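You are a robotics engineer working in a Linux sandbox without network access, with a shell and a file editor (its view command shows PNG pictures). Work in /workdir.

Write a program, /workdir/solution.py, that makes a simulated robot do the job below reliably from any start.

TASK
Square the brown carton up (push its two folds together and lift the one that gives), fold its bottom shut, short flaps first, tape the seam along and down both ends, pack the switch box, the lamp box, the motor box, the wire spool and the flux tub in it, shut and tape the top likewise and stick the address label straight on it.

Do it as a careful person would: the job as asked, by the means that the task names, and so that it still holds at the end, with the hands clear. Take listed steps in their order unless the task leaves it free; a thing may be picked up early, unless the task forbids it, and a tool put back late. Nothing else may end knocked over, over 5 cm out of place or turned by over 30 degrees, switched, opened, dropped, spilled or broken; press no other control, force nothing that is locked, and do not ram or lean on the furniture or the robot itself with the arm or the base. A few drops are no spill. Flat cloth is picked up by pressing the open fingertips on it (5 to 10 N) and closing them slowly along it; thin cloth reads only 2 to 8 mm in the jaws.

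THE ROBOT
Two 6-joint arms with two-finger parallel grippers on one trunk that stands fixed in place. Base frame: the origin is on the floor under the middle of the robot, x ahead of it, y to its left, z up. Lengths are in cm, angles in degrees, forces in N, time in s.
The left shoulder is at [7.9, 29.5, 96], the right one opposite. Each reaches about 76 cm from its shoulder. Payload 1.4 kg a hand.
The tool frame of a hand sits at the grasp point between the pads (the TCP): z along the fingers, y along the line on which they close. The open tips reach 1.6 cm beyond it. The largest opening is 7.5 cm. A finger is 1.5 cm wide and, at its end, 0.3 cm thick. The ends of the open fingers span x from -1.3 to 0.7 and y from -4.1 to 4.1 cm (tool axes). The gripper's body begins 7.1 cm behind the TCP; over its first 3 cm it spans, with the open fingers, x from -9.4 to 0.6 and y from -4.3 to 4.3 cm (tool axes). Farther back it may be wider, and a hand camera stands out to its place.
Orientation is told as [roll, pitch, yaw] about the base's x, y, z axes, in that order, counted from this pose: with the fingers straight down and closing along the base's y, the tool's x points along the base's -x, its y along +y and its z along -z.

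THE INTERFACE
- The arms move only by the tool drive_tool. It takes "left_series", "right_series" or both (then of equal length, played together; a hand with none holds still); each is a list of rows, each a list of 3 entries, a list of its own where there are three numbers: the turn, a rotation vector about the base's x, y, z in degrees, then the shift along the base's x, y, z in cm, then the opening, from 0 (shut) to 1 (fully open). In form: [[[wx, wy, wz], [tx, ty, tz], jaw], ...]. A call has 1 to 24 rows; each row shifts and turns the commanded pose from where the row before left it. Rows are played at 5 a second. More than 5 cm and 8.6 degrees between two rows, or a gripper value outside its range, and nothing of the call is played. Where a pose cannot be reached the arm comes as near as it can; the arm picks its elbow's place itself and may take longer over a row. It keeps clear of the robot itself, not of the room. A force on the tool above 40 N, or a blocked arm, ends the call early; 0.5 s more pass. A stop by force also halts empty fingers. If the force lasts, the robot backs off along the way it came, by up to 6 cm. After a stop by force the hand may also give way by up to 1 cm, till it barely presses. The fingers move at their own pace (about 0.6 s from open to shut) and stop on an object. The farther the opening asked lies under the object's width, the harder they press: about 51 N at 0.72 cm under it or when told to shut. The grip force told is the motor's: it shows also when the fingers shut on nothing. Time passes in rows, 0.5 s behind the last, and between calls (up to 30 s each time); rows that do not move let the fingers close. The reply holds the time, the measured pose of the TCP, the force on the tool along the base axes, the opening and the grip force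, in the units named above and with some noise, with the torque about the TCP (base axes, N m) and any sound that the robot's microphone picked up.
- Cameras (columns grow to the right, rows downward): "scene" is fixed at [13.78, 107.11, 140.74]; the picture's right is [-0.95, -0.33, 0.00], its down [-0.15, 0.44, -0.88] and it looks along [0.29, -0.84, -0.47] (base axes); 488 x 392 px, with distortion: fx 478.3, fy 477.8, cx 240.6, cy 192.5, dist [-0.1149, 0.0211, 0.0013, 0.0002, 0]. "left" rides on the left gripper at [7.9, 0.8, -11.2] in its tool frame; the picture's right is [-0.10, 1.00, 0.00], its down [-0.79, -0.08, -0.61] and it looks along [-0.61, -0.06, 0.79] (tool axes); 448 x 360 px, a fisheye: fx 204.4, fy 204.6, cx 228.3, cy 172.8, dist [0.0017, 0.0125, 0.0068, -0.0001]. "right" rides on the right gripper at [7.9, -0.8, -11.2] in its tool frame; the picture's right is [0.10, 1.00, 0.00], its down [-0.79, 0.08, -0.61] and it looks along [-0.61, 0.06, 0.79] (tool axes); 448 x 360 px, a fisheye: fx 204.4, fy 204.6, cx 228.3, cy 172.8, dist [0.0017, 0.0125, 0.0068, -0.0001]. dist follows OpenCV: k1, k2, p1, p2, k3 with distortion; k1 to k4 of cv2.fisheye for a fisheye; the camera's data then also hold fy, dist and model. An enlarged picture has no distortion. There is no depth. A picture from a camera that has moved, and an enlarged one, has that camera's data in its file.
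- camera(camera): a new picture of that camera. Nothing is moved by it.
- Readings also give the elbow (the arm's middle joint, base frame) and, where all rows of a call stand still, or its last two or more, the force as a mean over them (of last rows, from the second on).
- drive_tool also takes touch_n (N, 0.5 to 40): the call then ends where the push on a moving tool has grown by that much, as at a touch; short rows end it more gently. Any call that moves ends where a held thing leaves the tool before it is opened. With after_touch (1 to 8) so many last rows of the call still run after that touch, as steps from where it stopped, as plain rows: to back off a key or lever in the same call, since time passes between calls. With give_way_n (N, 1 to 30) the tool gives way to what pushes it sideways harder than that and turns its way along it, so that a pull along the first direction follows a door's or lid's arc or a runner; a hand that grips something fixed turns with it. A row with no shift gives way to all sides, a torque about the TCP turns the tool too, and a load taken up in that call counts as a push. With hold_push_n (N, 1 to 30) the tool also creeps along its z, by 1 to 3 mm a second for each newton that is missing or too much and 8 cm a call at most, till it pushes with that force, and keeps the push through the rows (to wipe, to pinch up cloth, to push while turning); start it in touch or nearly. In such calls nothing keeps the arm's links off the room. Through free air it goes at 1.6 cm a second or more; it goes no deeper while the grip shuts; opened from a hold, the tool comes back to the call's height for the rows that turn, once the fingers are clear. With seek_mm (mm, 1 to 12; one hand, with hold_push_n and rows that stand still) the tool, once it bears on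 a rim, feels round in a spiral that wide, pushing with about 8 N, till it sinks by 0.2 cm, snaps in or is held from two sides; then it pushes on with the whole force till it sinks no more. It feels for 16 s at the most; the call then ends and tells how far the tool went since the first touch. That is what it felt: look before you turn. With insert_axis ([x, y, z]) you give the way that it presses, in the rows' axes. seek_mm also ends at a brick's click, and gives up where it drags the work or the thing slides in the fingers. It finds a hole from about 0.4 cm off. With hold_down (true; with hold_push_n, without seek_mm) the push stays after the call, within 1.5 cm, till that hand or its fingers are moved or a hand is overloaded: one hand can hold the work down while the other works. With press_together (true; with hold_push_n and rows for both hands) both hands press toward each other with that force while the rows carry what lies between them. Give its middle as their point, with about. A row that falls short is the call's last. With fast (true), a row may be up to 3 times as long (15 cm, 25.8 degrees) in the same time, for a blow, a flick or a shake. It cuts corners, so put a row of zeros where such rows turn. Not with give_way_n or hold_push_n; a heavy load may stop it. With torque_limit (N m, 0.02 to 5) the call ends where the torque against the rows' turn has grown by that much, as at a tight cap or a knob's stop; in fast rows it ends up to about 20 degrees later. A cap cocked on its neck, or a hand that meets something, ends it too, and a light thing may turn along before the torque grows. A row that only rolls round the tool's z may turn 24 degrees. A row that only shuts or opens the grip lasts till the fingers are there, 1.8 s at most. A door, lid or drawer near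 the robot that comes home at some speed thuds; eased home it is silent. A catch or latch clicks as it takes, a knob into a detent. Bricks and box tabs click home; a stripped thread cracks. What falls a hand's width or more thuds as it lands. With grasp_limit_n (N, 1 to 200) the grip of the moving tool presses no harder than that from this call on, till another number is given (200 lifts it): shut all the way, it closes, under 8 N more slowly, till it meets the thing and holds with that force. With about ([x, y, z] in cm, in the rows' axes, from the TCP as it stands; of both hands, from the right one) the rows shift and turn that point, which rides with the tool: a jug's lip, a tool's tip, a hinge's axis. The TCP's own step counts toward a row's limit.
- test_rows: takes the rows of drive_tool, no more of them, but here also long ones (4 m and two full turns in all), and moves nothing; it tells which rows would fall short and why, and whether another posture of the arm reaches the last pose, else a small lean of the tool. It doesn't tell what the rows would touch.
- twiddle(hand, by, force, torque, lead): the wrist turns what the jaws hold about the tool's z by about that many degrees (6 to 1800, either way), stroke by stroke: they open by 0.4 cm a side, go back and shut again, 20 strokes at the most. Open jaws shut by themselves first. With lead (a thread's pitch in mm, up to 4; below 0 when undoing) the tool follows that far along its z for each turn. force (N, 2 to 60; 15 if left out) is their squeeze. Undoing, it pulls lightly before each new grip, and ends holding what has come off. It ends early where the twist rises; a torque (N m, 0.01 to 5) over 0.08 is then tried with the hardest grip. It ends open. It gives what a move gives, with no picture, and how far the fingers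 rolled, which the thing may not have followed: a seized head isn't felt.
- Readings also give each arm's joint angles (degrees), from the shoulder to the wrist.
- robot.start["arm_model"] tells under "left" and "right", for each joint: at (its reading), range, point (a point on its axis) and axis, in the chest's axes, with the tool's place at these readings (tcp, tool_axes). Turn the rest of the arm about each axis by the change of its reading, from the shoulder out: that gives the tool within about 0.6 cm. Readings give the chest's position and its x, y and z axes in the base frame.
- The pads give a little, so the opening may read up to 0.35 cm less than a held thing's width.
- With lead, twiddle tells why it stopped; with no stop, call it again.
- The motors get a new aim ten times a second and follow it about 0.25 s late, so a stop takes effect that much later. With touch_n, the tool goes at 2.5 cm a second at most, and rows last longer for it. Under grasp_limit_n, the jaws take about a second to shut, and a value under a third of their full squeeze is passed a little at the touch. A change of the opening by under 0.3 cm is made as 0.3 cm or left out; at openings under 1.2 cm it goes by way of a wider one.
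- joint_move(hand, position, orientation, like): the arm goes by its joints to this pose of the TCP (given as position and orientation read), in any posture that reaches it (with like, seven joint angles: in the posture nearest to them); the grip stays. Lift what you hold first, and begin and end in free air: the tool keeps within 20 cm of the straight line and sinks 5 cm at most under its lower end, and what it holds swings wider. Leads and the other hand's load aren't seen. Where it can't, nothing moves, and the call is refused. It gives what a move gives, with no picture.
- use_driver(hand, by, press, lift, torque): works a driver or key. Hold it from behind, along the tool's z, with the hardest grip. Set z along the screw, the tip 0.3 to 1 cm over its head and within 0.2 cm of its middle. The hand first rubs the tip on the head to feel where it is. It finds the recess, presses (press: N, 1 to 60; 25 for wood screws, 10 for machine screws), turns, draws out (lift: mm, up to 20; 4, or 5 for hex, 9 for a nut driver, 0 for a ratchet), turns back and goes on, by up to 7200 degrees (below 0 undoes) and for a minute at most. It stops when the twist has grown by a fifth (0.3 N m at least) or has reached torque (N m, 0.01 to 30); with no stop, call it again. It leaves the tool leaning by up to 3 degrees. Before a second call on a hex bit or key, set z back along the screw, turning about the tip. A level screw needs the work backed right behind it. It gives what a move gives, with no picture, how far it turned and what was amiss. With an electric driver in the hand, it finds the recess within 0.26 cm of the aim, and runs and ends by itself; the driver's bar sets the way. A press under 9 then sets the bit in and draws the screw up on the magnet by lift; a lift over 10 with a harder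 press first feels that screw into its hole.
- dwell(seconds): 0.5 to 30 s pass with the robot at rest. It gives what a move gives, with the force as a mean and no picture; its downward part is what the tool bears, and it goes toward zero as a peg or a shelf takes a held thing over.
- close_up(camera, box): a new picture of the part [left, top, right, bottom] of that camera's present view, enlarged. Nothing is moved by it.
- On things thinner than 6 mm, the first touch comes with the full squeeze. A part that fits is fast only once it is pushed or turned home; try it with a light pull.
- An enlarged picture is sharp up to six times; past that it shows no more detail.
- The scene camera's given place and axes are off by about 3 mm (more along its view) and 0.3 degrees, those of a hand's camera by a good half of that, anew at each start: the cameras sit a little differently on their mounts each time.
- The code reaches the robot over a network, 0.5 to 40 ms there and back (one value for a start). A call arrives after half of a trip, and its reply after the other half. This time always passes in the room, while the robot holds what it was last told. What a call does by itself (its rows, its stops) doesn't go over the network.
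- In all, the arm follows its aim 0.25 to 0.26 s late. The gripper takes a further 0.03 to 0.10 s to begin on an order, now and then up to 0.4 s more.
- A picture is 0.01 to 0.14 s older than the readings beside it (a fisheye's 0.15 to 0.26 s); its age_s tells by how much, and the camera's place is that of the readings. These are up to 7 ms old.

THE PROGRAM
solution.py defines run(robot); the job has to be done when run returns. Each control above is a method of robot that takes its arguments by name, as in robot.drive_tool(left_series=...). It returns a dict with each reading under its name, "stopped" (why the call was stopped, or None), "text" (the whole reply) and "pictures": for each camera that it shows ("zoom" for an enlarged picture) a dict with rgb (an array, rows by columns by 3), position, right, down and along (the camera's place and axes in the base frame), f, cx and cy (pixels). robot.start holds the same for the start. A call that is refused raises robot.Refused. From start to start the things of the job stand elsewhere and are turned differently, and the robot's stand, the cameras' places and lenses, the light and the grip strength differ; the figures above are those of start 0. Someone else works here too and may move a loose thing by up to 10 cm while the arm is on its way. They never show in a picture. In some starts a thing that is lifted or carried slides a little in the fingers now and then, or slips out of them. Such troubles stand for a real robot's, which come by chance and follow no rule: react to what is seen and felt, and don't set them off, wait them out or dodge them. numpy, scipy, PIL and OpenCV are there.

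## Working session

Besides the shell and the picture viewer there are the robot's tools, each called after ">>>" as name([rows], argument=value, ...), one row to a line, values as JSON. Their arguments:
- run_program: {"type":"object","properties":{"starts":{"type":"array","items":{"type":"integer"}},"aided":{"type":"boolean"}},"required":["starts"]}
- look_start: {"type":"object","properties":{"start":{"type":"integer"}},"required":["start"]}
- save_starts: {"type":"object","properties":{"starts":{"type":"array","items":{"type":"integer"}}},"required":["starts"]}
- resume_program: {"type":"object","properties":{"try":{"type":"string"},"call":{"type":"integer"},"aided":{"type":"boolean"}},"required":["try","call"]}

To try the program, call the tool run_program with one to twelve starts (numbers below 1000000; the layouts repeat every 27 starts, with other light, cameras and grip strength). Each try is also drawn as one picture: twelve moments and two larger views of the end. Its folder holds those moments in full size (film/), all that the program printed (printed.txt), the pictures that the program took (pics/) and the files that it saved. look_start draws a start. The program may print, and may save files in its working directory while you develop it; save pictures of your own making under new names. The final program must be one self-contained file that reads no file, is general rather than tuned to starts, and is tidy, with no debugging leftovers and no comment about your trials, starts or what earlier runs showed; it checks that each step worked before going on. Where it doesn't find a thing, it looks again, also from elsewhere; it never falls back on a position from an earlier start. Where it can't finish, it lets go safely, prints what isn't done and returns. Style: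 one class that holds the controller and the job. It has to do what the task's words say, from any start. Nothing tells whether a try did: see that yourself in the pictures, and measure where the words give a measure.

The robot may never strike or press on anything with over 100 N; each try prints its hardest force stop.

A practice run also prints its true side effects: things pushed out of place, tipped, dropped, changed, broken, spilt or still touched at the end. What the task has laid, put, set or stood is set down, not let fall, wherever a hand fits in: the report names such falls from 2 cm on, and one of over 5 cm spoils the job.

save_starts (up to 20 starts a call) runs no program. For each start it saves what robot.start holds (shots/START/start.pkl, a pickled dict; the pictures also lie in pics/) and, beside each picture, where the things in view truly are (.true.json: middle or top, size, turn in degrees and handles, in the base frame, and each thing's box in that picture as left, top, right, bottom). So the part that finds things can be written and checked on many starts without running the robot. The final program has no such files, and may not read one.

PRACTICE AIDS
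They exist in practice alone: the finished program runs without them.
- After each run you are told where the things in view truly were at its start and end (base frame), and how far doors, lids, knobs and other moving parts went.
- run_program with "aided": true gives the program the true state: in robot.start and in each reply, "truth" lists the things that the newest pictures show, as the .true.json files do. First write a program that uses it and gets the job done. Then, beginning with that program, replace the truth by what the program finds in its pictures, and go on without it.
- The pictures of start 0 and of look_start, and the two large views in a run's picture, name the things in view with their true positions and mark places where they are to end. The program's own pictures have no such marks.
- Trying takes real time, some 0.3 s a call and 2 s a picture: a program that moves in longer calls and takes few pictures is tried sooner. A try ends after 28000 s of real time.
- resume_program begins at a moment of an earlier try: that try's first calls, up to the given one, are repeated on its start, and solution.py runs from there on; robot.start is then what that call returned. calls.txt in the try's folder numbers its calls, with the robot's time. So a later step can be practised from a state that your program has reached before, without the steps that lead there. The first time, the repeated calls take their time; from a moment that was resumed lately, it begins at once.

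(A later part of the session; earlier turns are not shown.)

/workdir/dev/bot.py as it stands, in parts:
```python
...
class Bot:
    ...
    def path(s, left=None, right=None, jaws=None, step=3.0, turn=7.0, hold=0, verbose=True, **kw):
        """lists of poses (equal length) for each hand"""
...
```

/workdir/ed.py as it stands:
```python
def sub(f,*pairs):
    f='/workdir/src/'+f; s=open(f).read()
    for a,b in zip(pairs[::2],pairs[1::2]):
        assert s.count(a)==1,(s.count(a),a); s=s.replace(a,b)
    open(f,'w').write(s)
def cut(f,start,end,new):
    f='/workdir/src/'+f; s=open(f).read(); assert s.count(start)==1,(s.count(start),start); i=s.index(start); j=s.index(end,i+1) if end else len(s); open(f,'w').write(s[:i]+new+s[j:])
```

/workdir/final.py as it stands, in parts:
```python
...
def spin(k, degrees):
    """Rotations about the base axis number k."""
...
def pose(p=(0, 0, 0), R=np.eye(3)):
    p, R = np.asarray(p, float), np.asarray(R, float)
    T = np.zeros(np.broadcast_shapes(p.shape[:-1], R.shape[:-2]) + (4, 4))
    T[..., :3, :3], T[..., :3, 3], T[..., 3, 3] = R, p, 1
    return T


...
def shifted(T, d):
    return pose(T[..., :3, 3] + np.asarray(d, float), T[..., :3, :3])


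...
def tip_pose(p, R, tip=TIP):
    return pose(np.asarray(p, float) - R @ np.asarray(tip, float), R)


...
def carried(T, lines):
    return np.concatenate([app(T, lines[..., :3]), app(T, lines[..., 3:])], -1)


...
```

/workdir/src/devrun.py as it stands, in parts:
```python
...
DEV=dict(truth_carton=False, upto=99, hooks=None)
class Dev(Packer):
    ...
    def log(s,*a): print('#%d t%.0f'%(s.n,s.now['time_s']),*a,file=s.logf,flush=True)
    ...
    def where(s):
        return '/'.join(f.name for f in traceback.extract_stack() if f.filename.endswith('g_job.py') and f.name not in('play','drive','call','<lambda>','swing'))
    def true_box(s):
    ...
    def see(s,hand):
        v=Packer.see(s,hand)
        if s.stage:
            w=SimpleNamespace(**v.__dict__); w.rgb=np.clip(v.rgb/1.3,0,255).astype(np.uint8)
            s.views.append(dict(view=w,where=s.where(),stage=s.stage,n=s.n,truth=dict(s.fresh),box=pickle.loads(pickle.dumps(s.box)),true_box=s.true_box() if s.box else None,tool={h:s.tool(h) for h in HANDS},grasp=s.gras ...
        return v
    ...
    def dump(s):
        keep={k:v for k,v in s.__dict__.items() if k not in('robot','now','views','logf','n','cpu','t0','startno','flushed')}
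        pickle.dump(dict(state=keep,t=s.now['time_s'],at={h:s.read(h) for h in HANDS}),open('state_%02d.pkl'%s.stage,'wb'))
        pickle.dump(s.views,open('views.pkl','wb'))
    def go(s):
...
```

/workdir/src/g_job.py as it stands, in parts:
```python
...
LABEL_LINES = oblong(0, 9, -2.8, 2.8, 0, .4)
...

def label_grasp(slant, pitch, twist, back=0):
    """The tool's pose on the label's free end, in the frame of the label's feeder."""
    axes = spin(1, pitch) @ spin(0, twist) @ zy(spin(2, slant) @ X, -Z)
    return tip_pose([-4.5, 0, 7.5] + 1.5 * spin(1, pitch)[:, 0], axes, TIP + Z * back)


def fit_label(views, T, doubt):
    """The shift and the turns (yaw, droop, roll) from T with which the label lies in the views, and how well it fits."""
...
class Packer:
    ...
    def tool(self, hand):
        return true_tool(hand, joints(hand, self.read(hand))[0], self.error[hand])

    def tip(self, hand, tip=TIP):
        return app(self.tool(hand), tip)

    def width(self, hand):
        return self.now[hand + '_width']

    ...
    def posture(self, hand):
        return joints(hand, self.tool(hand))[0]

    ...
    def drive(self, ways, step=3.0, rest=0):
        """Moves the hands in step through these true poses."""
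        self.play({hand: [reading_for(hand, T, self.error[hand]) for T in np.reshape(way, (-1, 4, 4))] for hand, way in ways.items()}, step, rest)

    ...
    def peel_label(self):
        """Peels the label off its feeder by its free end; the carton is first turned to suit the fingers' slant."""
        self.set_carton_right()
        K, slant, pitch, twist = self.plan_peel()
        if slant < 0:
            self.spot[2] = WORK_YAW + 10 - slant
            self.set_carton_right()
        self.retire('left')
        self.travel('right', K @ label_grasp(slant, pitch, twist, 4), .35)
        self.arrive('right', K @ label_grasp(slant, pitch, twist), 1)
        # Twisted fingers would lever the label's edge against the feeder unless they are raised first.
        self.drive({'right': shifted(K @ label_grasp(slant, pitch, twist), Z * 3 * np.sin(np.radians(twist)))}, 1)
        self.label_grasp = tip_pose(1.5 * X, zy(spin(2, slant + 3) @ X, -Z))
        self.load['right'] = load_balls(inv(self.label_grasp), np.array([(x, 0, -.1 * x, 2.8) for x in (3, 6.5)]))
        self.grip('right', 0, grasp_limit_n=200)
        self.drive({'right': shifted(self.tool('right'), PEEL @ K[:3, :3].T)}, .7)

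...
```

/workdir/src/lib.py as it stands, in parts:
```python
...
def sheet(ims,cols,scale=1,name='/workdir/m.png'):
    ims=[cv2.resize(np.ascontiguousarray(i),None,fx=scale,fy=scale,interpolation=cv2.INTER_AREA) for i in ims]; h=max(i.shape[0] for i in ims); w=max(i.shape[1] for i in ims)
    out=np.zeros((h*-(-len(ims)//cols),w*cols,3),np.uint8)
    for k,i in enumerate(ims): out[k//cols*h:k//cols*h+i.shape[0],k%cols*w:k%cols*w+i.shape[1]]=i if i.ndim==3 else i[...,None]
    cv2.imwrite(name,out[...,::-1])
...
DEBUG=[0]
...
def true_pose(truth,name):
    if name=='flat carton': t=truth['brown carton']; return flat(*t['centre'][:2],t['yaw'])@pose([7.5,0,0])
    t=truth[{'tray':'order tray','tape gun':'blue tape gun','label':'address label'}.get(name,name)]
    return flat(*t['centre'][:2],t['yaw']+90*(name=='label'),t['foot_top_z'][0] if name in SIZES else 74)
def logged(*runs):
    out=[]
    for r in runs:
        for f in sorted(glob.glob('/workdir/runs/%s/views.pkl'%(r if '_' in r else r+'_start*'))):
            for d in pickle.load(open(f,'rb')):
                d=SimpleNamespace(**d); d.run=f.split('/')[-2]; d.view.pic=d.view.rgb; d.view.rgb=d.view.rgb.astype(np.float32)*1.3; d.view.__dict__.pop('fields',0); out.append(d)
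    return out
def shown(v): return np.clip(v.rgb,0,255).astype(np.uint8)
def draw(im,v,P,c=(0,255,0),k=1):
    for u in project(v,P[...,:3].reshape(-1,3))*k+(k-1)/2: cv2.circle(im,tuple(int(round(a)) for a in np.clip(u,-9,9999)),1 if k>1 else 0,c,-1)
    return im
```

>>> resume_program(try="106_start41", call=501, aided=true)

```text
start 41: the program ran to its end; ended at 1070 s after 18 calls; force stops 0; side effects: none; picture: runs/118_start41/film.png
truly, at the start (base frame, cm): brown carton middle [41.3, 12.8, 74.2], turned -93.0 degrees; switch box middle [39.5, 35.5, 75.6], turned -87.0 degrees; brown carton inside top [36.3, 13.0, 81.8], turned -93.0 degrees; lamp box middle [48.0, 39.3, 75.7], turned 2.0 degrees; motor box middle [47.5, 31.7, 76.1], turned -3.0 degrees; wire spool middle [32.0, 39.5, 75.8], turned 90.0 degrees; flux tub middle [32.2, 31.5, 76.3], turned -90.0 degrees; address label middle [41.8, -44.0, 81.5], turned -65.0 degrees; brown carton back bottom flap middle [31.2, -1.7, 75.1], turned to 0.0 degrees (shut 90.0, open 0.0); brown carton back wall middle [40.6, -2.2, 75.1], turned to 178.0 degrees (shut 90.0, open 0.0); brown carton front bottom flap middle [31.9, 13.2, 74.2], turned to 0.0 degrees (shut 90.0, open 0.0); brown carton left bottom flap middle [32.4, 16.2, 74.8], turned to 0.0 degrees (shut 90.0, open 0.0); brown carton left wall middle [41.4, 15.8, 74.8], turned to 2.0 degrees (shut 90.0, open 0.0); order tray middle [40.0, 35.5, 74.6], turned -90.0 degrees; brown carton back top flap middle [49.9, -2.6, 75.1], turned to 0.0 degrees (shut 90.0, open 0.0); blue tape gun middle [39.5, -21.9, 76.9], turned 0.0 degrees
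truly, at the end (base frame, cm): brown carton middle [46.1, 7.0, 79.7], turned -35.0 degrees; address label middle [42.4, -44.2, 81.6], turned -71.0 degrees; label feeder middle [45.3, -42.4, 77.7], turned -65.0 degrees; blue tape gun middle [25.0, -41.5, 76.9], turned 57.0 degrees; order tray middle [40.0, 35.5, 74.6], turned -90.0 degrees; orange t-shirt middle [53.9, 59.7, 77.1], its own corners (two of the hem, then the upper outer ends) [[57.1, 60.8, 74.9], [54.5, 61.5, 74.1], [48.1, 68.3, 74.1], [56.6, 49.7, 74.2]], the middle of its top edge [49.5, 58.0, 74.2], 21% lying open; brown carton left wall middle [33.1, 6.7, 79.7], turned to 88.0 degrees (shut 90.0, open 0.0); brown carton left top flap middle [36.3, 4.6, 84.9], turned to 90.7 degrees (shut 90.0, open 0.0); brown carton back wall middle [37.7, -5.9, 79.7], turned to 92.0 degrees (shut 90.0, open 0.0); brown carton front top flap middle [43.9, 3.9, 85.3], turned to 90.2 degrees (shut 90.0, open 0.0); brown carton back top flap middle [39.8, -2.7, 85.3], turned to 90.3 degrees (shut 90.0, open 0.0)
truly, parts that move: brown carton back bottom flap turns from 90 (shut) to 0 (open) degrees: 0 at the start, 0 to 0 on the way, 0 at the end; brown carton back wall turns from 90 (shut) to 0 (open) degrees: 178 at the start, 92 to 178 on the way, 92 at the end; brown carton front bottom flap turns from 90 (shut) to 0 (open) degrees: 0 at the start, 0 to 0 on the way, 0 at the end; brown carton left bottom flap turns from 90 (shut) to 0 (open) degrees: 0 at the start, 0 to 0 on the way, 0 at the end; brown carton left wall turns from 90 (shut) to 0 (open) degrees: 2 at the start, 2 to 88 on the way, 88 at the end; brown carton back top flap turns from 90 (shut) to 0 (open) degrees: 0 at the start, 0 to 90.3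 on the way, 90.3 at the end; brown carton right top flap turns from 90 (shut) to 0 (open) degrees: 92.4 at the start, 92.4 to 92.4 on the way, 92.4 at the end; brown carton right wall turns from 90 (shut) to 0 (open) degrees: 88 at the start, 88 to 88 on the way, 88 at the end
```

```bash
cd /workdir; cut -c1-220 runs/118*/log.txt
```

```text
#0 t1048 resume (np.float64(0.03000000000000469), '/workdir/runs/106_start41/state_18.pkl')
#0 t1048 == 18 sticking the label on real 0 cpu 0
#2 t1051   found label [ 41.5 -44.3  25.2] off [-0.4 -0.2  0.1] 0.2 1.52
#2 t1051   peel (np.float64(-15.0), np.float64(20.0), np.float64(20.0))
#4 t1061 label ([41.8, -44.0, 81.5], -65.0, 0, [81.4, 81.6]) tip [ 35.2 -45.9  82.7] [ -49.   17.  168.  -53.   39. -111.] [0.2, -0.7, 0.8] 2.58
#6 t1064 label ([41.8, -44.0, 81.5], -65.0, 0, [81.4, 81.6]) tip [ 38.7 -45.6  81. ] [ -42.   29.  164.  -67.   45. -103.] [0.4, 3.1, -3.7] 2.58
#7 t1065 label ([41.8, -44.0, 81.5], -65.0, 0, [81.4, 81.6]) tip [ 38.7 -45.3  82.1] [ -41.   25.  164.  -64.   45. -103.] [0.4, -0.3, -4.4] 2.58
#8 t1066 label ([42.4, -44.2, 81.6], -71.0, 0, [81.5, 81.6]) tip [ 38.8 -45.4  82.7] [ -41.   23.  165.  -63.   45. -103.] [-1.0, -0.2, 3.0] 0.0
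#9 t1067 label ([42.4, -44.2, 81.6], -71.0, 0, [81.5, 81.6]) tip [ 38.6 -45.1  83.6] [ -41.   18.  165.  -59.   45. -103.] [0.8, -0.4, -2.7] 0.0
#10 t1068 label ([42.4, -44.2, 81.6], -71.0, 0, [81.5, 81.6]) tip [ 37.9 -45.4  85.2] [ -43.   11.  166.  -50.   44. -105.] [0.5, 2.1, -0.4] 0.0
#11 t1070 label ([42.4, -44.2, 81.6], -71.0, 0, [81.5, 81.6]) tip [ 37.2 -45.6  86.6] [ -45.    3.  165.  -41.   42. -106.] [1.7, 0.0, -2.9] 0.0
```

```bash
cd /workdir; cat > solution.py <<'E'
import sys; sys.path.insert(0,'/workdir/src')
from devrun import *
import lib
class D(Dev):
    def set_carton_right(s): pass
    def arrive(s,hand,T,*a):
        Dev.arrive(s,hand,T@pose(-4*Z),1); s.see('right')
        Dev.arrive(s,hand,T@pose(-2.5*Z),1); s.see('right')
        Dev.arrive(s,hand,T,1); s.see('right'); pickle.dump(s.views,open('views.pkl','wb')); raise SystemExit
def run(robot):
    try: D(robot).go()
    except SystemExit: pass
E
cat > t.py <<'E'
import sys; sys.path.insert(0,'/workdir/src')
from lib import *
V=logged('119_start41'); ims=[]
for v in V[1:]:
    K=true_pose(v.truth,'label')@pose([-4.5,0,7.5])
    for d in ([.6,.6,.6,.1,.1,.1],[.6,.6,.6,2,2,2]):
        b,s=fit_label([v.view],K,d); print(b,s,DEBUG[-1][3])
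    im=cv2.resize(shown(v.view),None,fx=3,fy=3); draw(im,v.view,carried(K,LABEL_LINES),(255,0,0),3); draw(im,v.view,carried(K@pose(b[:3],spin(2,b[3])@spin(1,b[4])@spin(0,b[5])),LABEL_LINES),k=3)
    draw(im,v.view,app(v.tool['right'],np.array([[x,y*v.width['right']/2,1.6] for x in(.5,-.7) for y in(-1,1)])),(255,255,0),3); ims.append(im[250:700,440:860])
sheet(ims,3)
E
sed -n 1,156p src/b_cam.py | grep -n "def \|\"\"\"" 
```

```text
5:def make_view(picture, hand, T, q):
6:    """A hand camera's picture, taken with the tool read at T."""
14:def project(view, P):
25:def sample(image, uv, how=cv2.INTER_LINEAR):
33:def free_pixels(view, centres, radii):
34:    """Where the picture shows the room, and not these balls or the lens's dark rim."""
50:def plan_points(x0, x1, y0, y1, z, step):
51:    """The places of the pixels of a plan view: rows along x, columns along y."""
63:def joint_error(hand, Q, error):
68:def stand_error(hand, error):
69:    """The readings are about right in the middle of the arm's range."""
75:def true_tool(hand, Q, error):
79:def place_views(views, errors):
87:def grain(view, P, blur):
88:    """The picture's fine pattern on these places, and where it is seen from near enough."""
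94:def landmarks(view):
95:    """Bearings, rough places and descriptions of the marks that a picture shows on the bench."""
109:def matches(views, within):
110:    """Pairs of views, with their bearings, that show the same mark."""
123:def bearings(views, pairs):
129:def misses(views, pairs):
130:    """By how many degrees the two rays to each mark miss each other."""
136:def tempered(e, scale):
140:def calibrate(views):
141:    """The errors of both arms with which the rays to like marks meet, and how many pairs of rays then do."""
142:    def errors(x):
145:    def residuals(x, pairs, scale):
```

>>> resume_program(try="106_start41", call=501, aided=true)

```text
start 41: the program ran to its end; ended at 1067 s after 14 calls; force stops 0; side effects: none; picture: runs/119_start41/film.png
truly, at the start (base frame, cm): brown carton middle [41.3, 12.8, 74.2], turned -93.0 degrees; switch box middle [39.5, 35.5, 75.6], turned -87.0 degrees; brown carton inside top [36.3, 13.0, 81.8], turned -93.0 degrees; lamp box middle [48.0, 39.3, 75.7], turned 2.0 degrees; motor box middle [47.5, 31.7, 76.1], turned -3.0 degrees; wire spool middle [32.0, 39.5, 75.8], turned 90.0 degrees; flux tub middle [32.2, 31.5, 76.3], turned -90.0 degrees; address label middle [41.8, -44.0, 81.5], turned -65.0 degrees; brown carton back bottom flap middle [31.2, -1.7, 75.1], turned to 0.0 degrees (shut 90.0, open 0.0); brown carton back wall middle [40.6, -2.2, 75.1], turned to 178.0 degrees (shut 90.0, open 0.0); brown carton front bottom flap middle [31.9, 13.2, 74.2], turned to 0.0 degrees (shut 90.0, open 0.0); brown carton left bottom flap middle [32.4, 16.2, 74.8], turned to 0.0 degrees (shut 90.0, open 0.0); brown carton left wall middle [41.4, 15.8, 74.8], turned to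 2.0 degrees (shut 90.0, open 0.0); order tray middle [40.0, 35.5, 74.6], turned -90.0 degrees; brown carton back top flap middle [49.9, -2.6, 75.1], turned to 0.0 degrees (shut 90.0, open 0.0); blue tape gun middle [39.5, -21.9, 76.9], turned 0.0 degrees
truly, at the end (base frame, cm): brown carton middle [46.1, 7.0, 79.7], turned -35.0 degrees; address label middle [41.8, -44.0, 81.5], turned -65.0 degrees; label feeder middle [45.3, -42.4, 77.7], turned -65.0 degrees; blue tape gun middle [25.0, -41.5, 76.9], turned 57.0 degrees; order tray middle [40.0, 35.5, 74.6], turned -90.0 degrees; orange t-shirt middle [53.9, 59.7, 77.1], its own corners (two of the hem, then the upper outer ends) [[57.1, 60.8, 74.9], [54.5, 61.5, 74.1], [48.1, 68.3, 74.1], [56.6, 49.7, 74.2]], the middle of its top edge [49.5, 58.0, 74.2], 21% lying open; brown carton left wall middle [33.1, 6.7, 79.7], turned to 88.0 degrees (shut 90.0, open 0.0); brown carton back wall middle [37.7, -5.9, 79.7], turned to 92.0 degrees (shut 90.0, open 0.0); brown carton left top flap middle [36.3, 4.6, 84.9], turned to 90.7 degrees (shut 90.0, open 0.0); brown carton front top flap middle [43.9, 3.9, 85.3], turned to 90.2 degrees (shut 90.0, open 0.0); brown carton right wall middle [50.6, -5.6, 79.7], turned to 88.0 degrees (shut 90.0, open 0.0); brown carton back top flap middle [39.8, -2.7, 85.3], turned to 90.3 degrees (shut 90.0, open 0.0)
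truly, parts that move: brown carton back bottom flap turns from 90 (shut) to 0 (open) degrees: 0 at the start, 0 to 0 on the way, 0 at the end; brown carton back wall turns from 90 (shut) to 0 (open) degrees: 178 at the start, 92 to 178 on the way, 92 at the end; brown carton front bottom flap turns from 90 (shut) to 0 (open) degrees: 0 at the start, 0 to 0 on the way, 0 at the end; brown carton left bottom flap turns from 90 (shut) to 0 (open) degrees: 0 at the start, 0 to 0 on the way, 0 at the end; brown carton left wall turns from 90 (shut) to 0 (open) degrees: 2 at the start, 2 to 88 on the way, 88 at the end; brown carton back top flap turns from 90 (shut) to 0 (open) degrees: 0 at the start, 0 to 90.3 on the way, 90.3 at the end; brown carton right top flap turns from 90 (shut) to 0 (open) degrees: 92.4 at the start, 92.4 to 92.4 on the way, 92.4 at the end; brown carton right wall turns from 90 (shut) to 0 (open) degrees: 88 at the start, 88 to 88 on the way, 88 at the end
```

```bash
cd /workdir; export OMP_NUM_THREADS=1 OPENBLAS_NUM_THREADS=1; python t.py
```

```text
[-0.66 -0.39  0.29 -0.02 -0.01  0.02] 1.5062708781275294 [np.float32(0.8421883)]
[-0.59 -0.38  0.24 -0.16 -0.76  0.54] 1.623608002965442 [np.float32(0.8330536)]
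[-0.89 -0.37  0.37 -0.01 -0.06 -0.  ] 1.5403606044720786 [np.float32(0.86322623)]
[-0.47 -0.35  0.24 -0.03 -0.88  1.06] 1.5986024430523438 [np.float32(0.8496418)]
[-0.76 -0.3   0.29  0.05 -0.06 -0.01] 1.5474419392138685 [np.float32(0.7807967)]
[-0.42 -0.26  0.19  0.15 -0.51  0.57] 1.5560253750246449 [np.float32(0.77036554)]
```

View /workdir/m.png

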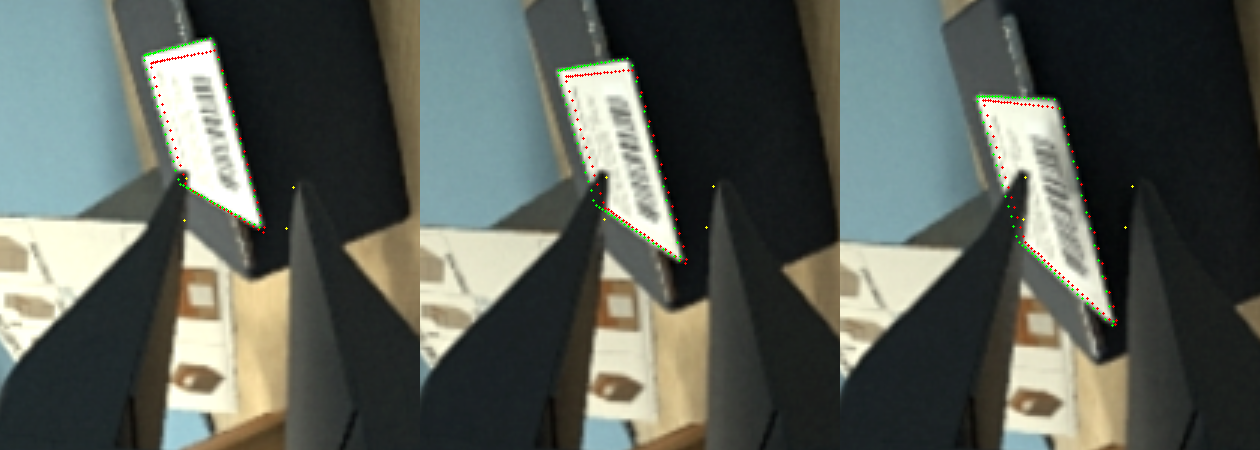

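```bash
cd /workdir; python - <<'E'
from ed import *
sub('g_job.py',"""        # Twisted fingers would lever the label's edge against the feeder unless they are raised first.
        self.drive({'right': shifted(K @ label_grasp(slant, pitch, twist), Z * 3 * np.sin(np.radians(twist)))}, 1)
        self.label_grasp = tip_pose(1.5 * X,""","""        self.label_grasp = tip_pose(label_pinch(twist) * X,""",
"def label_grasp(slant","""def label_pinch(twist):
    \"\"\"How far the fingertips go over the label's end; twisted ones tend to squeeze it out.\"\"\"
    return 1.5 + twist / 25


def label_grasp(slant""","+ 1.5 * spin(1, pitch)[:, 0]","+ label_pinch(twist) * spin(1, pitch)[:, 0]")
E
cat > solution.py <<'E'
import sys; sys.path.insert(0,'/workdir/src')
from devrun import *
import lib
class D(Dev):
    def snap(s):
        l=s.fresh.get('address label'); s.log('label',l and (l['centre'],l['yaw'],l['tilt'],l['foot_top_z']),'tip',s.tip('right').round(1),s.posture('right').round(),s.now['right_contact_force'],s.width('right'))
    def grip(s,hand,jaw,**k):
        s.snap(); Dev.grip(s,hand,jaw,**k); s.snap()
    def peel_label(s):
        Dev.peel_label(s); s.snap()
def run(robot):
    DEV['upto']=20; D(robot).go()
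E
```

```text
(no output)
```

>>> resume_program(try="106_start41", call=501, aided=true)

```text
start 41: the program ran to its end; ended at 1369 s after 164 calls; force stops 0; side effects: none; picture: runs/120_start41/film.png
truly, at the start (base frame, cm): brown carton middle [41.3, 12.8, 74.2], turned -93.0 degrees; switch box middle [39.5, 35.5, 75.6], turned -87.0 degrees; brown carton inside top [36.3, 13.0, 81.8], turned -93.0 degrees; lamp box middle [48.0, 39.3, 75.7], turned 2.0 degrees; motor box middle [47.5, 31.7, 76.1], turned -3.0 degrees; wire spool middle [32.0, 39.5, 75.8], turned 90.0 degrees; flux tub middle [32.2, 31.5, 76.3], turned -90.0 degrees; address label middle [41.8, -44.0, 81.5], turned -65.0 degrees; brown carton back bottom flap middle [31.2, -1.7, 75.1], turned to 0.0 degrees (shut 90.0, open 0.0); brown carton back wall middle [40.6, -2.2, 75.1], turned to 178.0 degrees (shut 90.0, open 0.0); brown carton front bottom flap middle [31.9, 13.2, 74.2], turned to 0.0 degrees (shut 90.0, open 0.0); brown carton left bottom flap middle [32.4, 16.2, 74.8], turned to 0.0 degrees (shut 90.0, open 0.0); brown carton left wall middle [41.4, 15.8, 74.8], turned to 2.0 degrees (shut 90.0, open 0.0); order tray middle [40.0, 35.5, 74.6], turned -90.0 degrees; brown carton back top flap middle [49.9, -2.6, 75.1], turned to 0.0 degrees (shut 90.0, open 0.0); blue tape gun middle [39.5, -21.9, 76.9], turned 0.0 degrees
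truly, at the end (base frame, cm): brown carton middle [42.1, 9.3, 79.7], turned -8.0 degrees; address label middle [39.3, -12.7, 74.0], turned 167.0 degrees; blue tape gun middle [25.0, -41.5, 76.9], turned 57.0 degrees; label feeder middle [45.3, -42.4, 77.7], turned -65.0 degrees; order tray middle [40.0, 35.5, 74.6], turned -90.0 degrees; orange t-shirt middle [53.9, 59.7, 77.1], its own corners (two of the hem, then the upper outer ends) [[57.1, 60.8, 74.9], [54.5, 61.5, 74.1], [48.1, 68.3, 74.1], [56.6, 49.7, 74.2]], the middle of its top edge [49.5, 58.0, 74.2], 21% lying open; brown carton front top flap middle [41.6, 5.5, 85.3], turned to 90.1 degrees (shut 90.0, open 0.0); brown carton left top flap middle [34.5, 2.7, 84.9], turned to 90.4 degrees (shut 90.0, open 0.0); brown carton back wall middle [40.5, -6.0, 79.7], turned to 92.0 degrees (shut 90.0, open 0.0); brown carton back top flap middle [41.0, -2.2, 85.3], turned to 90.1 degrees (shut 90.0, open 0.0); brown carton left wall middle [30.7, 3.1, 79.7], turned to 88.0 degrees (shut 90.0, open 0.0)
truly, parts that move: brown carton back bottom flap turns from 90 (shut) to 0 (open) degrees: 0 at the start, 0 to 0 on the way, 0 at the end; brown carton back wall turns from 90 (shut) to 0 (open) degrees: 178 at the start, 92 to 178 on the way, 92 at the end; brown carton front bottom flap turns from 90 (shut) to 0 (open) degrees: 0 at the start, 0 to 0 on the way, 0 at the end; brown carton left bottom flap turns from 90 (shut) to 0 (open) degrees: 0 at the start, 0 to 0 on the way, 0 at the end; brown carton left wall turns from 90 (shut) to 0 (open) degrees: 2 at the start, 2 to 88 on the way, 88 at the end; brown carton back top flap turns from 90 (shut) to 0 (open) degrees: 0 at the start, 0 to 90.3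 on the way, 90.1 at the end; brown carton right top flap turns from 90 (shut) to 0 (open) degrees: 92.4 at the start, 92 to 92.4 on the way, 92 at the end; brown carton right wall turns from 90 (shut) to 0 (open) degrees: 88 at the start, 88 to 88 on the way, 88 at the end
Trouble in pressing it down: the label is not to be seen on the carton.
Trouble in pressing it down: the label is not to be seen on the carton.
Trouble in pressing it down: the label is not to be seen on the carton.
Trouble in pressing it down: the label is not to be seen on the carton.
FAILED 19 RuntimeError('gave up')
```

```bash
cd /workdir; cut -c1-220 runs/120*/log.txt
```

```text
#0 t1048 resume (np.float64(0.03000000000000469), '/workdir/runs/106_start41/state_18.pkl')
#0 t1048 == 18 sticking the label on real 0 cpu 0
#2 t1051   found label [ 41.8 -44.3  24.8] off [-0.2 -0.2  0.2] -0.2 1.57
#2 t1051   peel (np.float64(-15.0), np.float64(25.0), np.float64(20.0))
#16 t1076   carton [ 41   0 -16  -2  90  92  90  90]  off [ 0.2 -0.1 -0.3 -0. ] [-1 -2  0  0] sc 0.69 ev 165/165
#20 t1089 label ([41.8, -44.0, 81.5], -65.0, 0, [81.4, 81.6]) tip [ 39.6 -45.2  80.8] [ -37.   24.  162.  -57.   51. -104.] [0.4, 1.1, 0.5] 2.6
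#21 t1090 label ([42.7, -44.8, 82.6], -69.0, 15, [81.5, 83.6]) tip [ 40.3 -45.8  82.4] [ -38.   23.  162.  -60.   50. -105.] [-1.9, 0.0, 4.6] 0.04
#22 t1094 label ([38.4, -45.7, 88.1], -69.0, 34, [85.2, 90.9]) tip [ 36.5 -46.9  89.7] [ -47.   -9.  161.  -21.   44. -112.] [0.4, 1.2, -1.8] 0.04
#29 t1112   dbg held label [ 0.4 -0.4  0.3  6.2 -0.9 -2. ] 1.52 [0.5  0.38]
#36 t1122 label ([40.2, -3.3, 86.7], -105.0, 15, [85.5, 88.0]) tip [37.8 -2.5 87.4] [ 64.  61.  62.  81. 157.  20.] [-1.9, -3.9, 5.3] 0.04
#37 t1124 label ([40.2, -3.2, 86.5], -105.0, 12, [85.5, 87.6]) tip [37.9 -2.4 87.4] [ 64.  61.  63.  80. 157.  19.] [1.1, 2.5, -0.2] 0.86
#38 t1126   beyond reach right attempt/stick_label/nudge -8 [ 67.  60.  57.  94. 157.  28.]
#39 t1127 == 19 pressing it down real 149 cpu 9
#61 t1162   carton [41  2 -8 -2 90 92 90 90]  off [ 0.2 -0.2 -0.5 -0. ] [-1 -2  0  0] sc 0.72 ev 174/174
#61 t1162 TROUBLE Traceback (most recent call last): |   File "/workdir/src/g_job.py", line 1060, in attempt |     step() |     ~~~~^^ |   File "/workdir/src/g_job.py", line 987, in press_label |     raise RuntimeError('
#61 t1162   dbg held label [ 0.7 -0.7  0.1 -0.  -0.  -0. ] 0.81 [0.01 0.01]
#63 t1166   ! settle attempt/let_go/free_hand/settle None
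#63 t1166 label ([39.3, -12.7, 74.0], 167.0, 180, [74.0, 74.1]) tip [ 39.2  -9.  102. ] [ 32.  12.  79.  71.  77. -78.] [0.5, 0.5, 1.2] 2.26
#64 t1168 label ([39.3, -12.7, 74.0], 167.0, 180, [74.0, 74.1]) tip [ 39.2  -9.  102. ] [ 32.  12.  79.  71.  77. -78.] [1.5, 0.2, 0.4] 2.26
#67 t1171   ! settle attempt/let_go/free_hand/settle None
#67 t1171 label ([39.3, -12.7, 74.0], 167.0, 180, [74.0, 74.1]) tip [ 39.2  -9.  102. ] [ 32.  12.  79.  71.  77. -78.] [0.0, 0.6, 0.8] 2.26
#68 t1172 label ([39.3, -12.7, 74.0], 167.0, 180, [74.0, 74.1]) tip [ 39.2  -8.9 102. ] [ 32.  12.  79.  71.  77. -77.] [-0.7, 0.9, -0.4] 2.66
#76 t1191   carton [41  2 -8 -2 90 92 90 90]  off [-0.2 -0.1  0.1 -0. ] [-1 -2  0  0] sc 0.70 ev 174/174
#91 t1222   carton [41  2 -8 -2 90 92 90 90]  off [ 0.1 -0.  -0.2 -0. ] [-1 -2  0  0] sc 0.72 ev 177/177
#91 t1222 TROUBLE Traceback (most recent call last): |   File "/workdir/src/g_job.py", line 1060, in attempt |     step() |     ~~~~^^ |   File "/workdir/src/g_job.py", line 987, in press_label |     raise RuntimeError('
#91 t1222   dbg held label [ 1.3 -0.7 -0.  -0.5  0.   0. ] 0.8 [0.01 0.01]
#93 t1227   ! settle attempt/let_go/free_hand/settle None
#93 t1227 label ([39.3, -12.7, 74.0], 167.0, 180, [74.0, 74.1]) tip [ 39.1  -8.2 101.8] [ 33.  12.  80.  70.  77. -77.] [-0.1, -0.4, -0.7] 2.26
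#94 t1229 label ([39.3, -12.7, 74.0], 167.0, 180, [74.0, 74.1]) tip [ 39.1  -8.2 101.8] [ 33.  12.  80.  70.  77. -77.] [-0.2, 0.5, -1.1] 2.26
#97 t1232   ! settle attempt/let_go/free_hand/settle None
#97 t1232 label ([39.3, -12.7, 74.0], 167.0, 180, [74.0, 74.1]) tip [ 39.1  -8.3 101.7] [ 33.  12.  80.  70.  77. -77.] [1.3, 1.2, 1.4] 2.26
#98 t1233 label ([39.3, -12.7, 74.0], 167.0, 180, [74.0, 74.1]) tip [ 39.1  -8.2 101.7] [ 33.  12.  80.  70.  77. -77.] [-0.4, -0.3, 0.4] 2.66
#107 t1253   carton [41  2 -8 -2 90 92 90 90]  off [ 0.  -0.  -0.2 -0. ] [-1 -2  0  0] sc 0.76 ev 194/194
#122 t1285   carton [41  2 -8 -2 90 92 90 90]  off [ 0.1 -0.2 -0.5 -0. ] [ 0 -2  0  0] sc 0.72 ev 177/177
#122 t1285 TROUBLE Traceback (most recent call last): |   File "/workdir/src/g_job.py", line 1060, in attempt |     step() |     ~~~~^^ |   File "/workdir/src/g_job.py", line 987, in press_label |     raise RuntimeError(
#122 t1285   dbg held label [ 0.7 -0.8 -0.   0.2 -0.  -0. ] 0.77 [0.01 0.01]
#124 t1290   ! settle attempt/let_go/free_hand/settle None
#124 t1290 label ([39.3, -12.7, 74.0], 167.0, 180, [74.0, 74.1]) tip [ 39.2  -8.2 101.7] [ 33.  12.  80.  70.  77. -77.] [1.2, -0.6, -0.4] 2.26
#125 t1291 label ([39.3, -12.7, 74.0], 167.0, 180, [74.0, 74.1]) tip [ 39.2  -8.2 101.7] [ 33.  12.  79.  70.  77. -77.] [-1.0, 0.5, -0.3] 2.26
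#128 t1294   ! settle attempt/let_go/free_hand/settle None
#128 t1294 label ([39.3, -12.7, 74.0], 167.0, 180, [74.0, 74.1]) tip [ 39.2  -8.2 101.7] [ 33.  12.  80.  70.  77. -77.] [-3.5, -1.6, -3.1] 2.26
#129 t1296 label ([39.3, -12.7, 74.0], 167.0, 180, [74.0, 74.1]) tip [ 39.2  -8.2 101.7] [ 33.  12.  80.  70.  77. -77.] [-0.8, 0.3, -0.4] 2.66
#138 t1316   carton [41  2 -8 -2 90 92 90 90]  off [ 0. -0.  0. -0.] [ 0 -2  0  0] sc 0.74 ev 188/189
#153 t1348   carton [41  2 -8 -2 90 92 90 90]  off [ 0.2 -0.1 -0.4 -0. ] [ 0 -2  0  0] sc 0.71 ev 175/175
#153 t1348 TROUBLE Traceback (most recent call last): |   File "/workdir/src/g_job.py", line 1060, in attempt |     step() |     ~~~~^^ |   File "/workdir/src/g_job.py", line 987, in press_label |     raise RuntimeError(
#153 t1348   dbg held label [ 0.8 -0.7 -0.  -0.2  0.   0. ] 0.79 [0.01 0.01]
#155 t1352   ! settle attempt/let_go/free_hand/settle None
#155 t1352 label ([39.3, -12.7, 74.0], 167.0, 180, [74.0, 74.1]) tip [ 39.2  -8.  101.7] [ 33.  13.  79.  70.  77. -77.] [1.3, 0.9, 0.5] 2.26
#156 t1354 label ([39.3, -12.7, 74.0], 167.0, 180, [74.0, 74.1]) tip [ 39.2  -8.  101.7] [ 33.  13.  79.  70.  77. -77.] [0.1, 0.8, 0.8] 2.26
#159 t1357   ! settle attempt/let_go/free_hand/settle None
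#159 t1357 label ([39.3, -12.7, 74.0], 167.0, 180, [74.0, 74.1]) tip [ 39.3  -8.  101.7] [ 33.  13.  79.  70.  77. -77.] [0.4, 0.0, 0.4] 2.26
#160 t1358 label ([39.3, -12.7, 74.0], 167.0, 180, [74.0, 74.1]) tip [ 39.2  -8.  101.7] [ 33.  13.  79.  70.  77. -77.] [-1.2, -0.2, -0.9] 2.66
#164 t1369 FAILED pressing it down Traceback (most recent call last):
  File "/workdir/src/devrun.py", line 107, in go
    if not s.attempt(text,step): raise RuntimeError('gave up')
                                 ^^^^^^^^^^^^^^^^^^^^^^^^^^^^^
RuntimeError: gave up
```

```bash
cd /workdir; ls; wc -l src/*.py; grep -n "def " src/g_job.py | head -150
```

```text
D.pkl
E_base.pkl
E_nobase.pkl
E_ref.pkl
E_ref0.pkl
build.py
dev
ed.py
fake.py
final.py
fk.sh
found0.pkl
found1.pkl
gun1.pkl
lab.pkl
lab27.pkl
lay.py
lg.sh
lock
m.png
mont.py
o1
o2
pics
runs
shots
solution.py
src
src_bak10
start0
state
stub.py
t.py
t1.py
t10.py
t11.py
t12.py
t13.py
t14.py
t15.py
t16.py
t17.py
t18.py
t19.py
t2.py
t20.py
t21.py
t22.py
t3.py
t4.py
t5.py
t6.py
t9.py
views.pkl
views2.pkl
   239 src/a_geo.py
   156 src/b_cam.py
   120 src/c_fit.py
   121 src/d_things.py
   136 src/devrun.py
   112 src/e_carton.py
    83 src/f_plan.py
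  1075 src/g_job.py
    40 src/lib.py
  2082 total
49:def gun_on_carton(S, x, z, lean):
55:def lean_of(grasp):
59:def leaning(grasp, lean):
64:def swung_grasp(view, T, grasp):
68:    def cover(lean):
79:def fit_grasp(view, T, grasp):
81:    def seat(g):
84:    def model(g):
91:def label_pinch(twist):
96:def label_grasp(slant, pitch, twist, back=0):
102:def fit_label(views, T, doubt):
104:    def model(g):
113:def load_balls(T, balls):
117:def area_round(T, reach):
124:    def __init__(self, robot):
137:    def call(self, control, **arguments):
142:    def read(self, hand):
145:    def tool(self, hand):
148:    def tip(self, hand, tip=TIP):
151:    def width(self, hand):
154:    def sounds(self):
157:    def posture(self, hand):
160:    def reach(self, hand, T):
166:    def balls(self, hand, width=None):
169:    def arm(self, hand):
172:    def things(self, *but):
175:    def room(self, *but):
180:    def play(self, goals, step, rest=0, shortfalls=4, **options):
213:    def settle(self, hand, A):
222:    def drive(self, ways, step=3.0, rest=0):
226:    def nudge(self, hand, shift, step=2.0):
229:    def grip(self, hand, jaw, **options):
233:    def arrive(self, hand, T, step=1.5):
243:    def swing(self, hand, way, aim=lambda T: T, step=4.5):
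258:    def travel(self, hand, T, jaw=None):
273:    def retire(self, *hands):
277:    def bearing(self, hand, T, push=0 * Z):
284:    def lead(self, contact, stages, push, low, high):
294:    def upright_fingers(self, hand, points, width=0):
305:    def see(self, hand):
315:    def look(self, hand, target, far, azimuth=0, elevation=90, leeway=25):
328:    def find(self, name, hand):
340:    def still_there(self, name, hand):
349:    def measure_carton(self, worked=(), doubt=1.2, before=None):
364:    def survey(self):
397:    def share_out_bench(self):
422:    def take_gun(self, grasp):
442:    def check_gun(self):
451:    def put_gun(self, place):
453:        def lying():
465:    def clear_gun_away(self):
472:    def slide_flat(self):
488:            def contact(hand, s):
497:    def push_folds(self):
504:        def stance(hand, angle):
509:        def beside(hand, out, z):
523:        def folds(angle):
527:        def pressing(hand, angle, force):
546:    def square_up(self):
556:    def stand_up(self):
563:    def raise_carton(self):
569:        def hold(s, slant, lift=0, back=0):
591:    def true_up(self):
609:    def slide_carton(self, goal):
613:        def contact(hand, s, gap=0, R=None):
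631:    def set_carton_right(self):
641:    def on_flaps(self, flaps, stance, radius, out, along=(0, 0)):
645:        def contact(hand, angle, out=out, radius=radius):
651:    def draw_back(self, far=5):
654:    def fold_short_flaps(self):
656:        def stance(hand, angle):
668:            def contact(hand, angle, out=.5):
684:    def fold_long_flaps(self):
700:    def spread_short_flaps(self):
720:    def roll(self, S, way):
730:    def press_down(self, T, force):
733:    def tape(self):
747:    def run_tape(self):
786:    def lay_down(self):
794:    def tip_over(self):
799:        def tilted(angle):
802:        def pin(hand, angle, gap, force):
824:    def inside(self):
829:    def plan_pick(self, name):
843:    def plan_place(self, name, pitch, width):
866:    def pick(self, name):
885:    def put_in(self, name, pitch, width):
896:    def in_carton(self, name):
907:    def pack(self, name):
921:    def plan_peel(self):
930:    def peel_label(self):
945:    def over_carton(self, x, z, tilt):
948:    def take_label(self):
963:    def stick_label(self):
974:    def press_label(self):
992:    def put_gun_back(self):
1008:    def steps(self):
1017:    def rise(self, hand):
1025:    def free_hand(self, hand):
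1047:    def let_go(self):
1055:    def attempt(self, text, step):
1067:    def work(self):
1074:def run(robot):
```

```bash
cd /workdir; grep -n "label\|PEEL" src/f_plan.py src/d_things.py src/e_carton.py | head -80
```

```text
src/d_things.py:69:    'label': thing(7.5, [oblong(-4.5, 4.5, -2.8, 2.8, 7.5, .5), oblong(-1.3, 9.3, -5.9, 5.9, 7.5, 2)],
```

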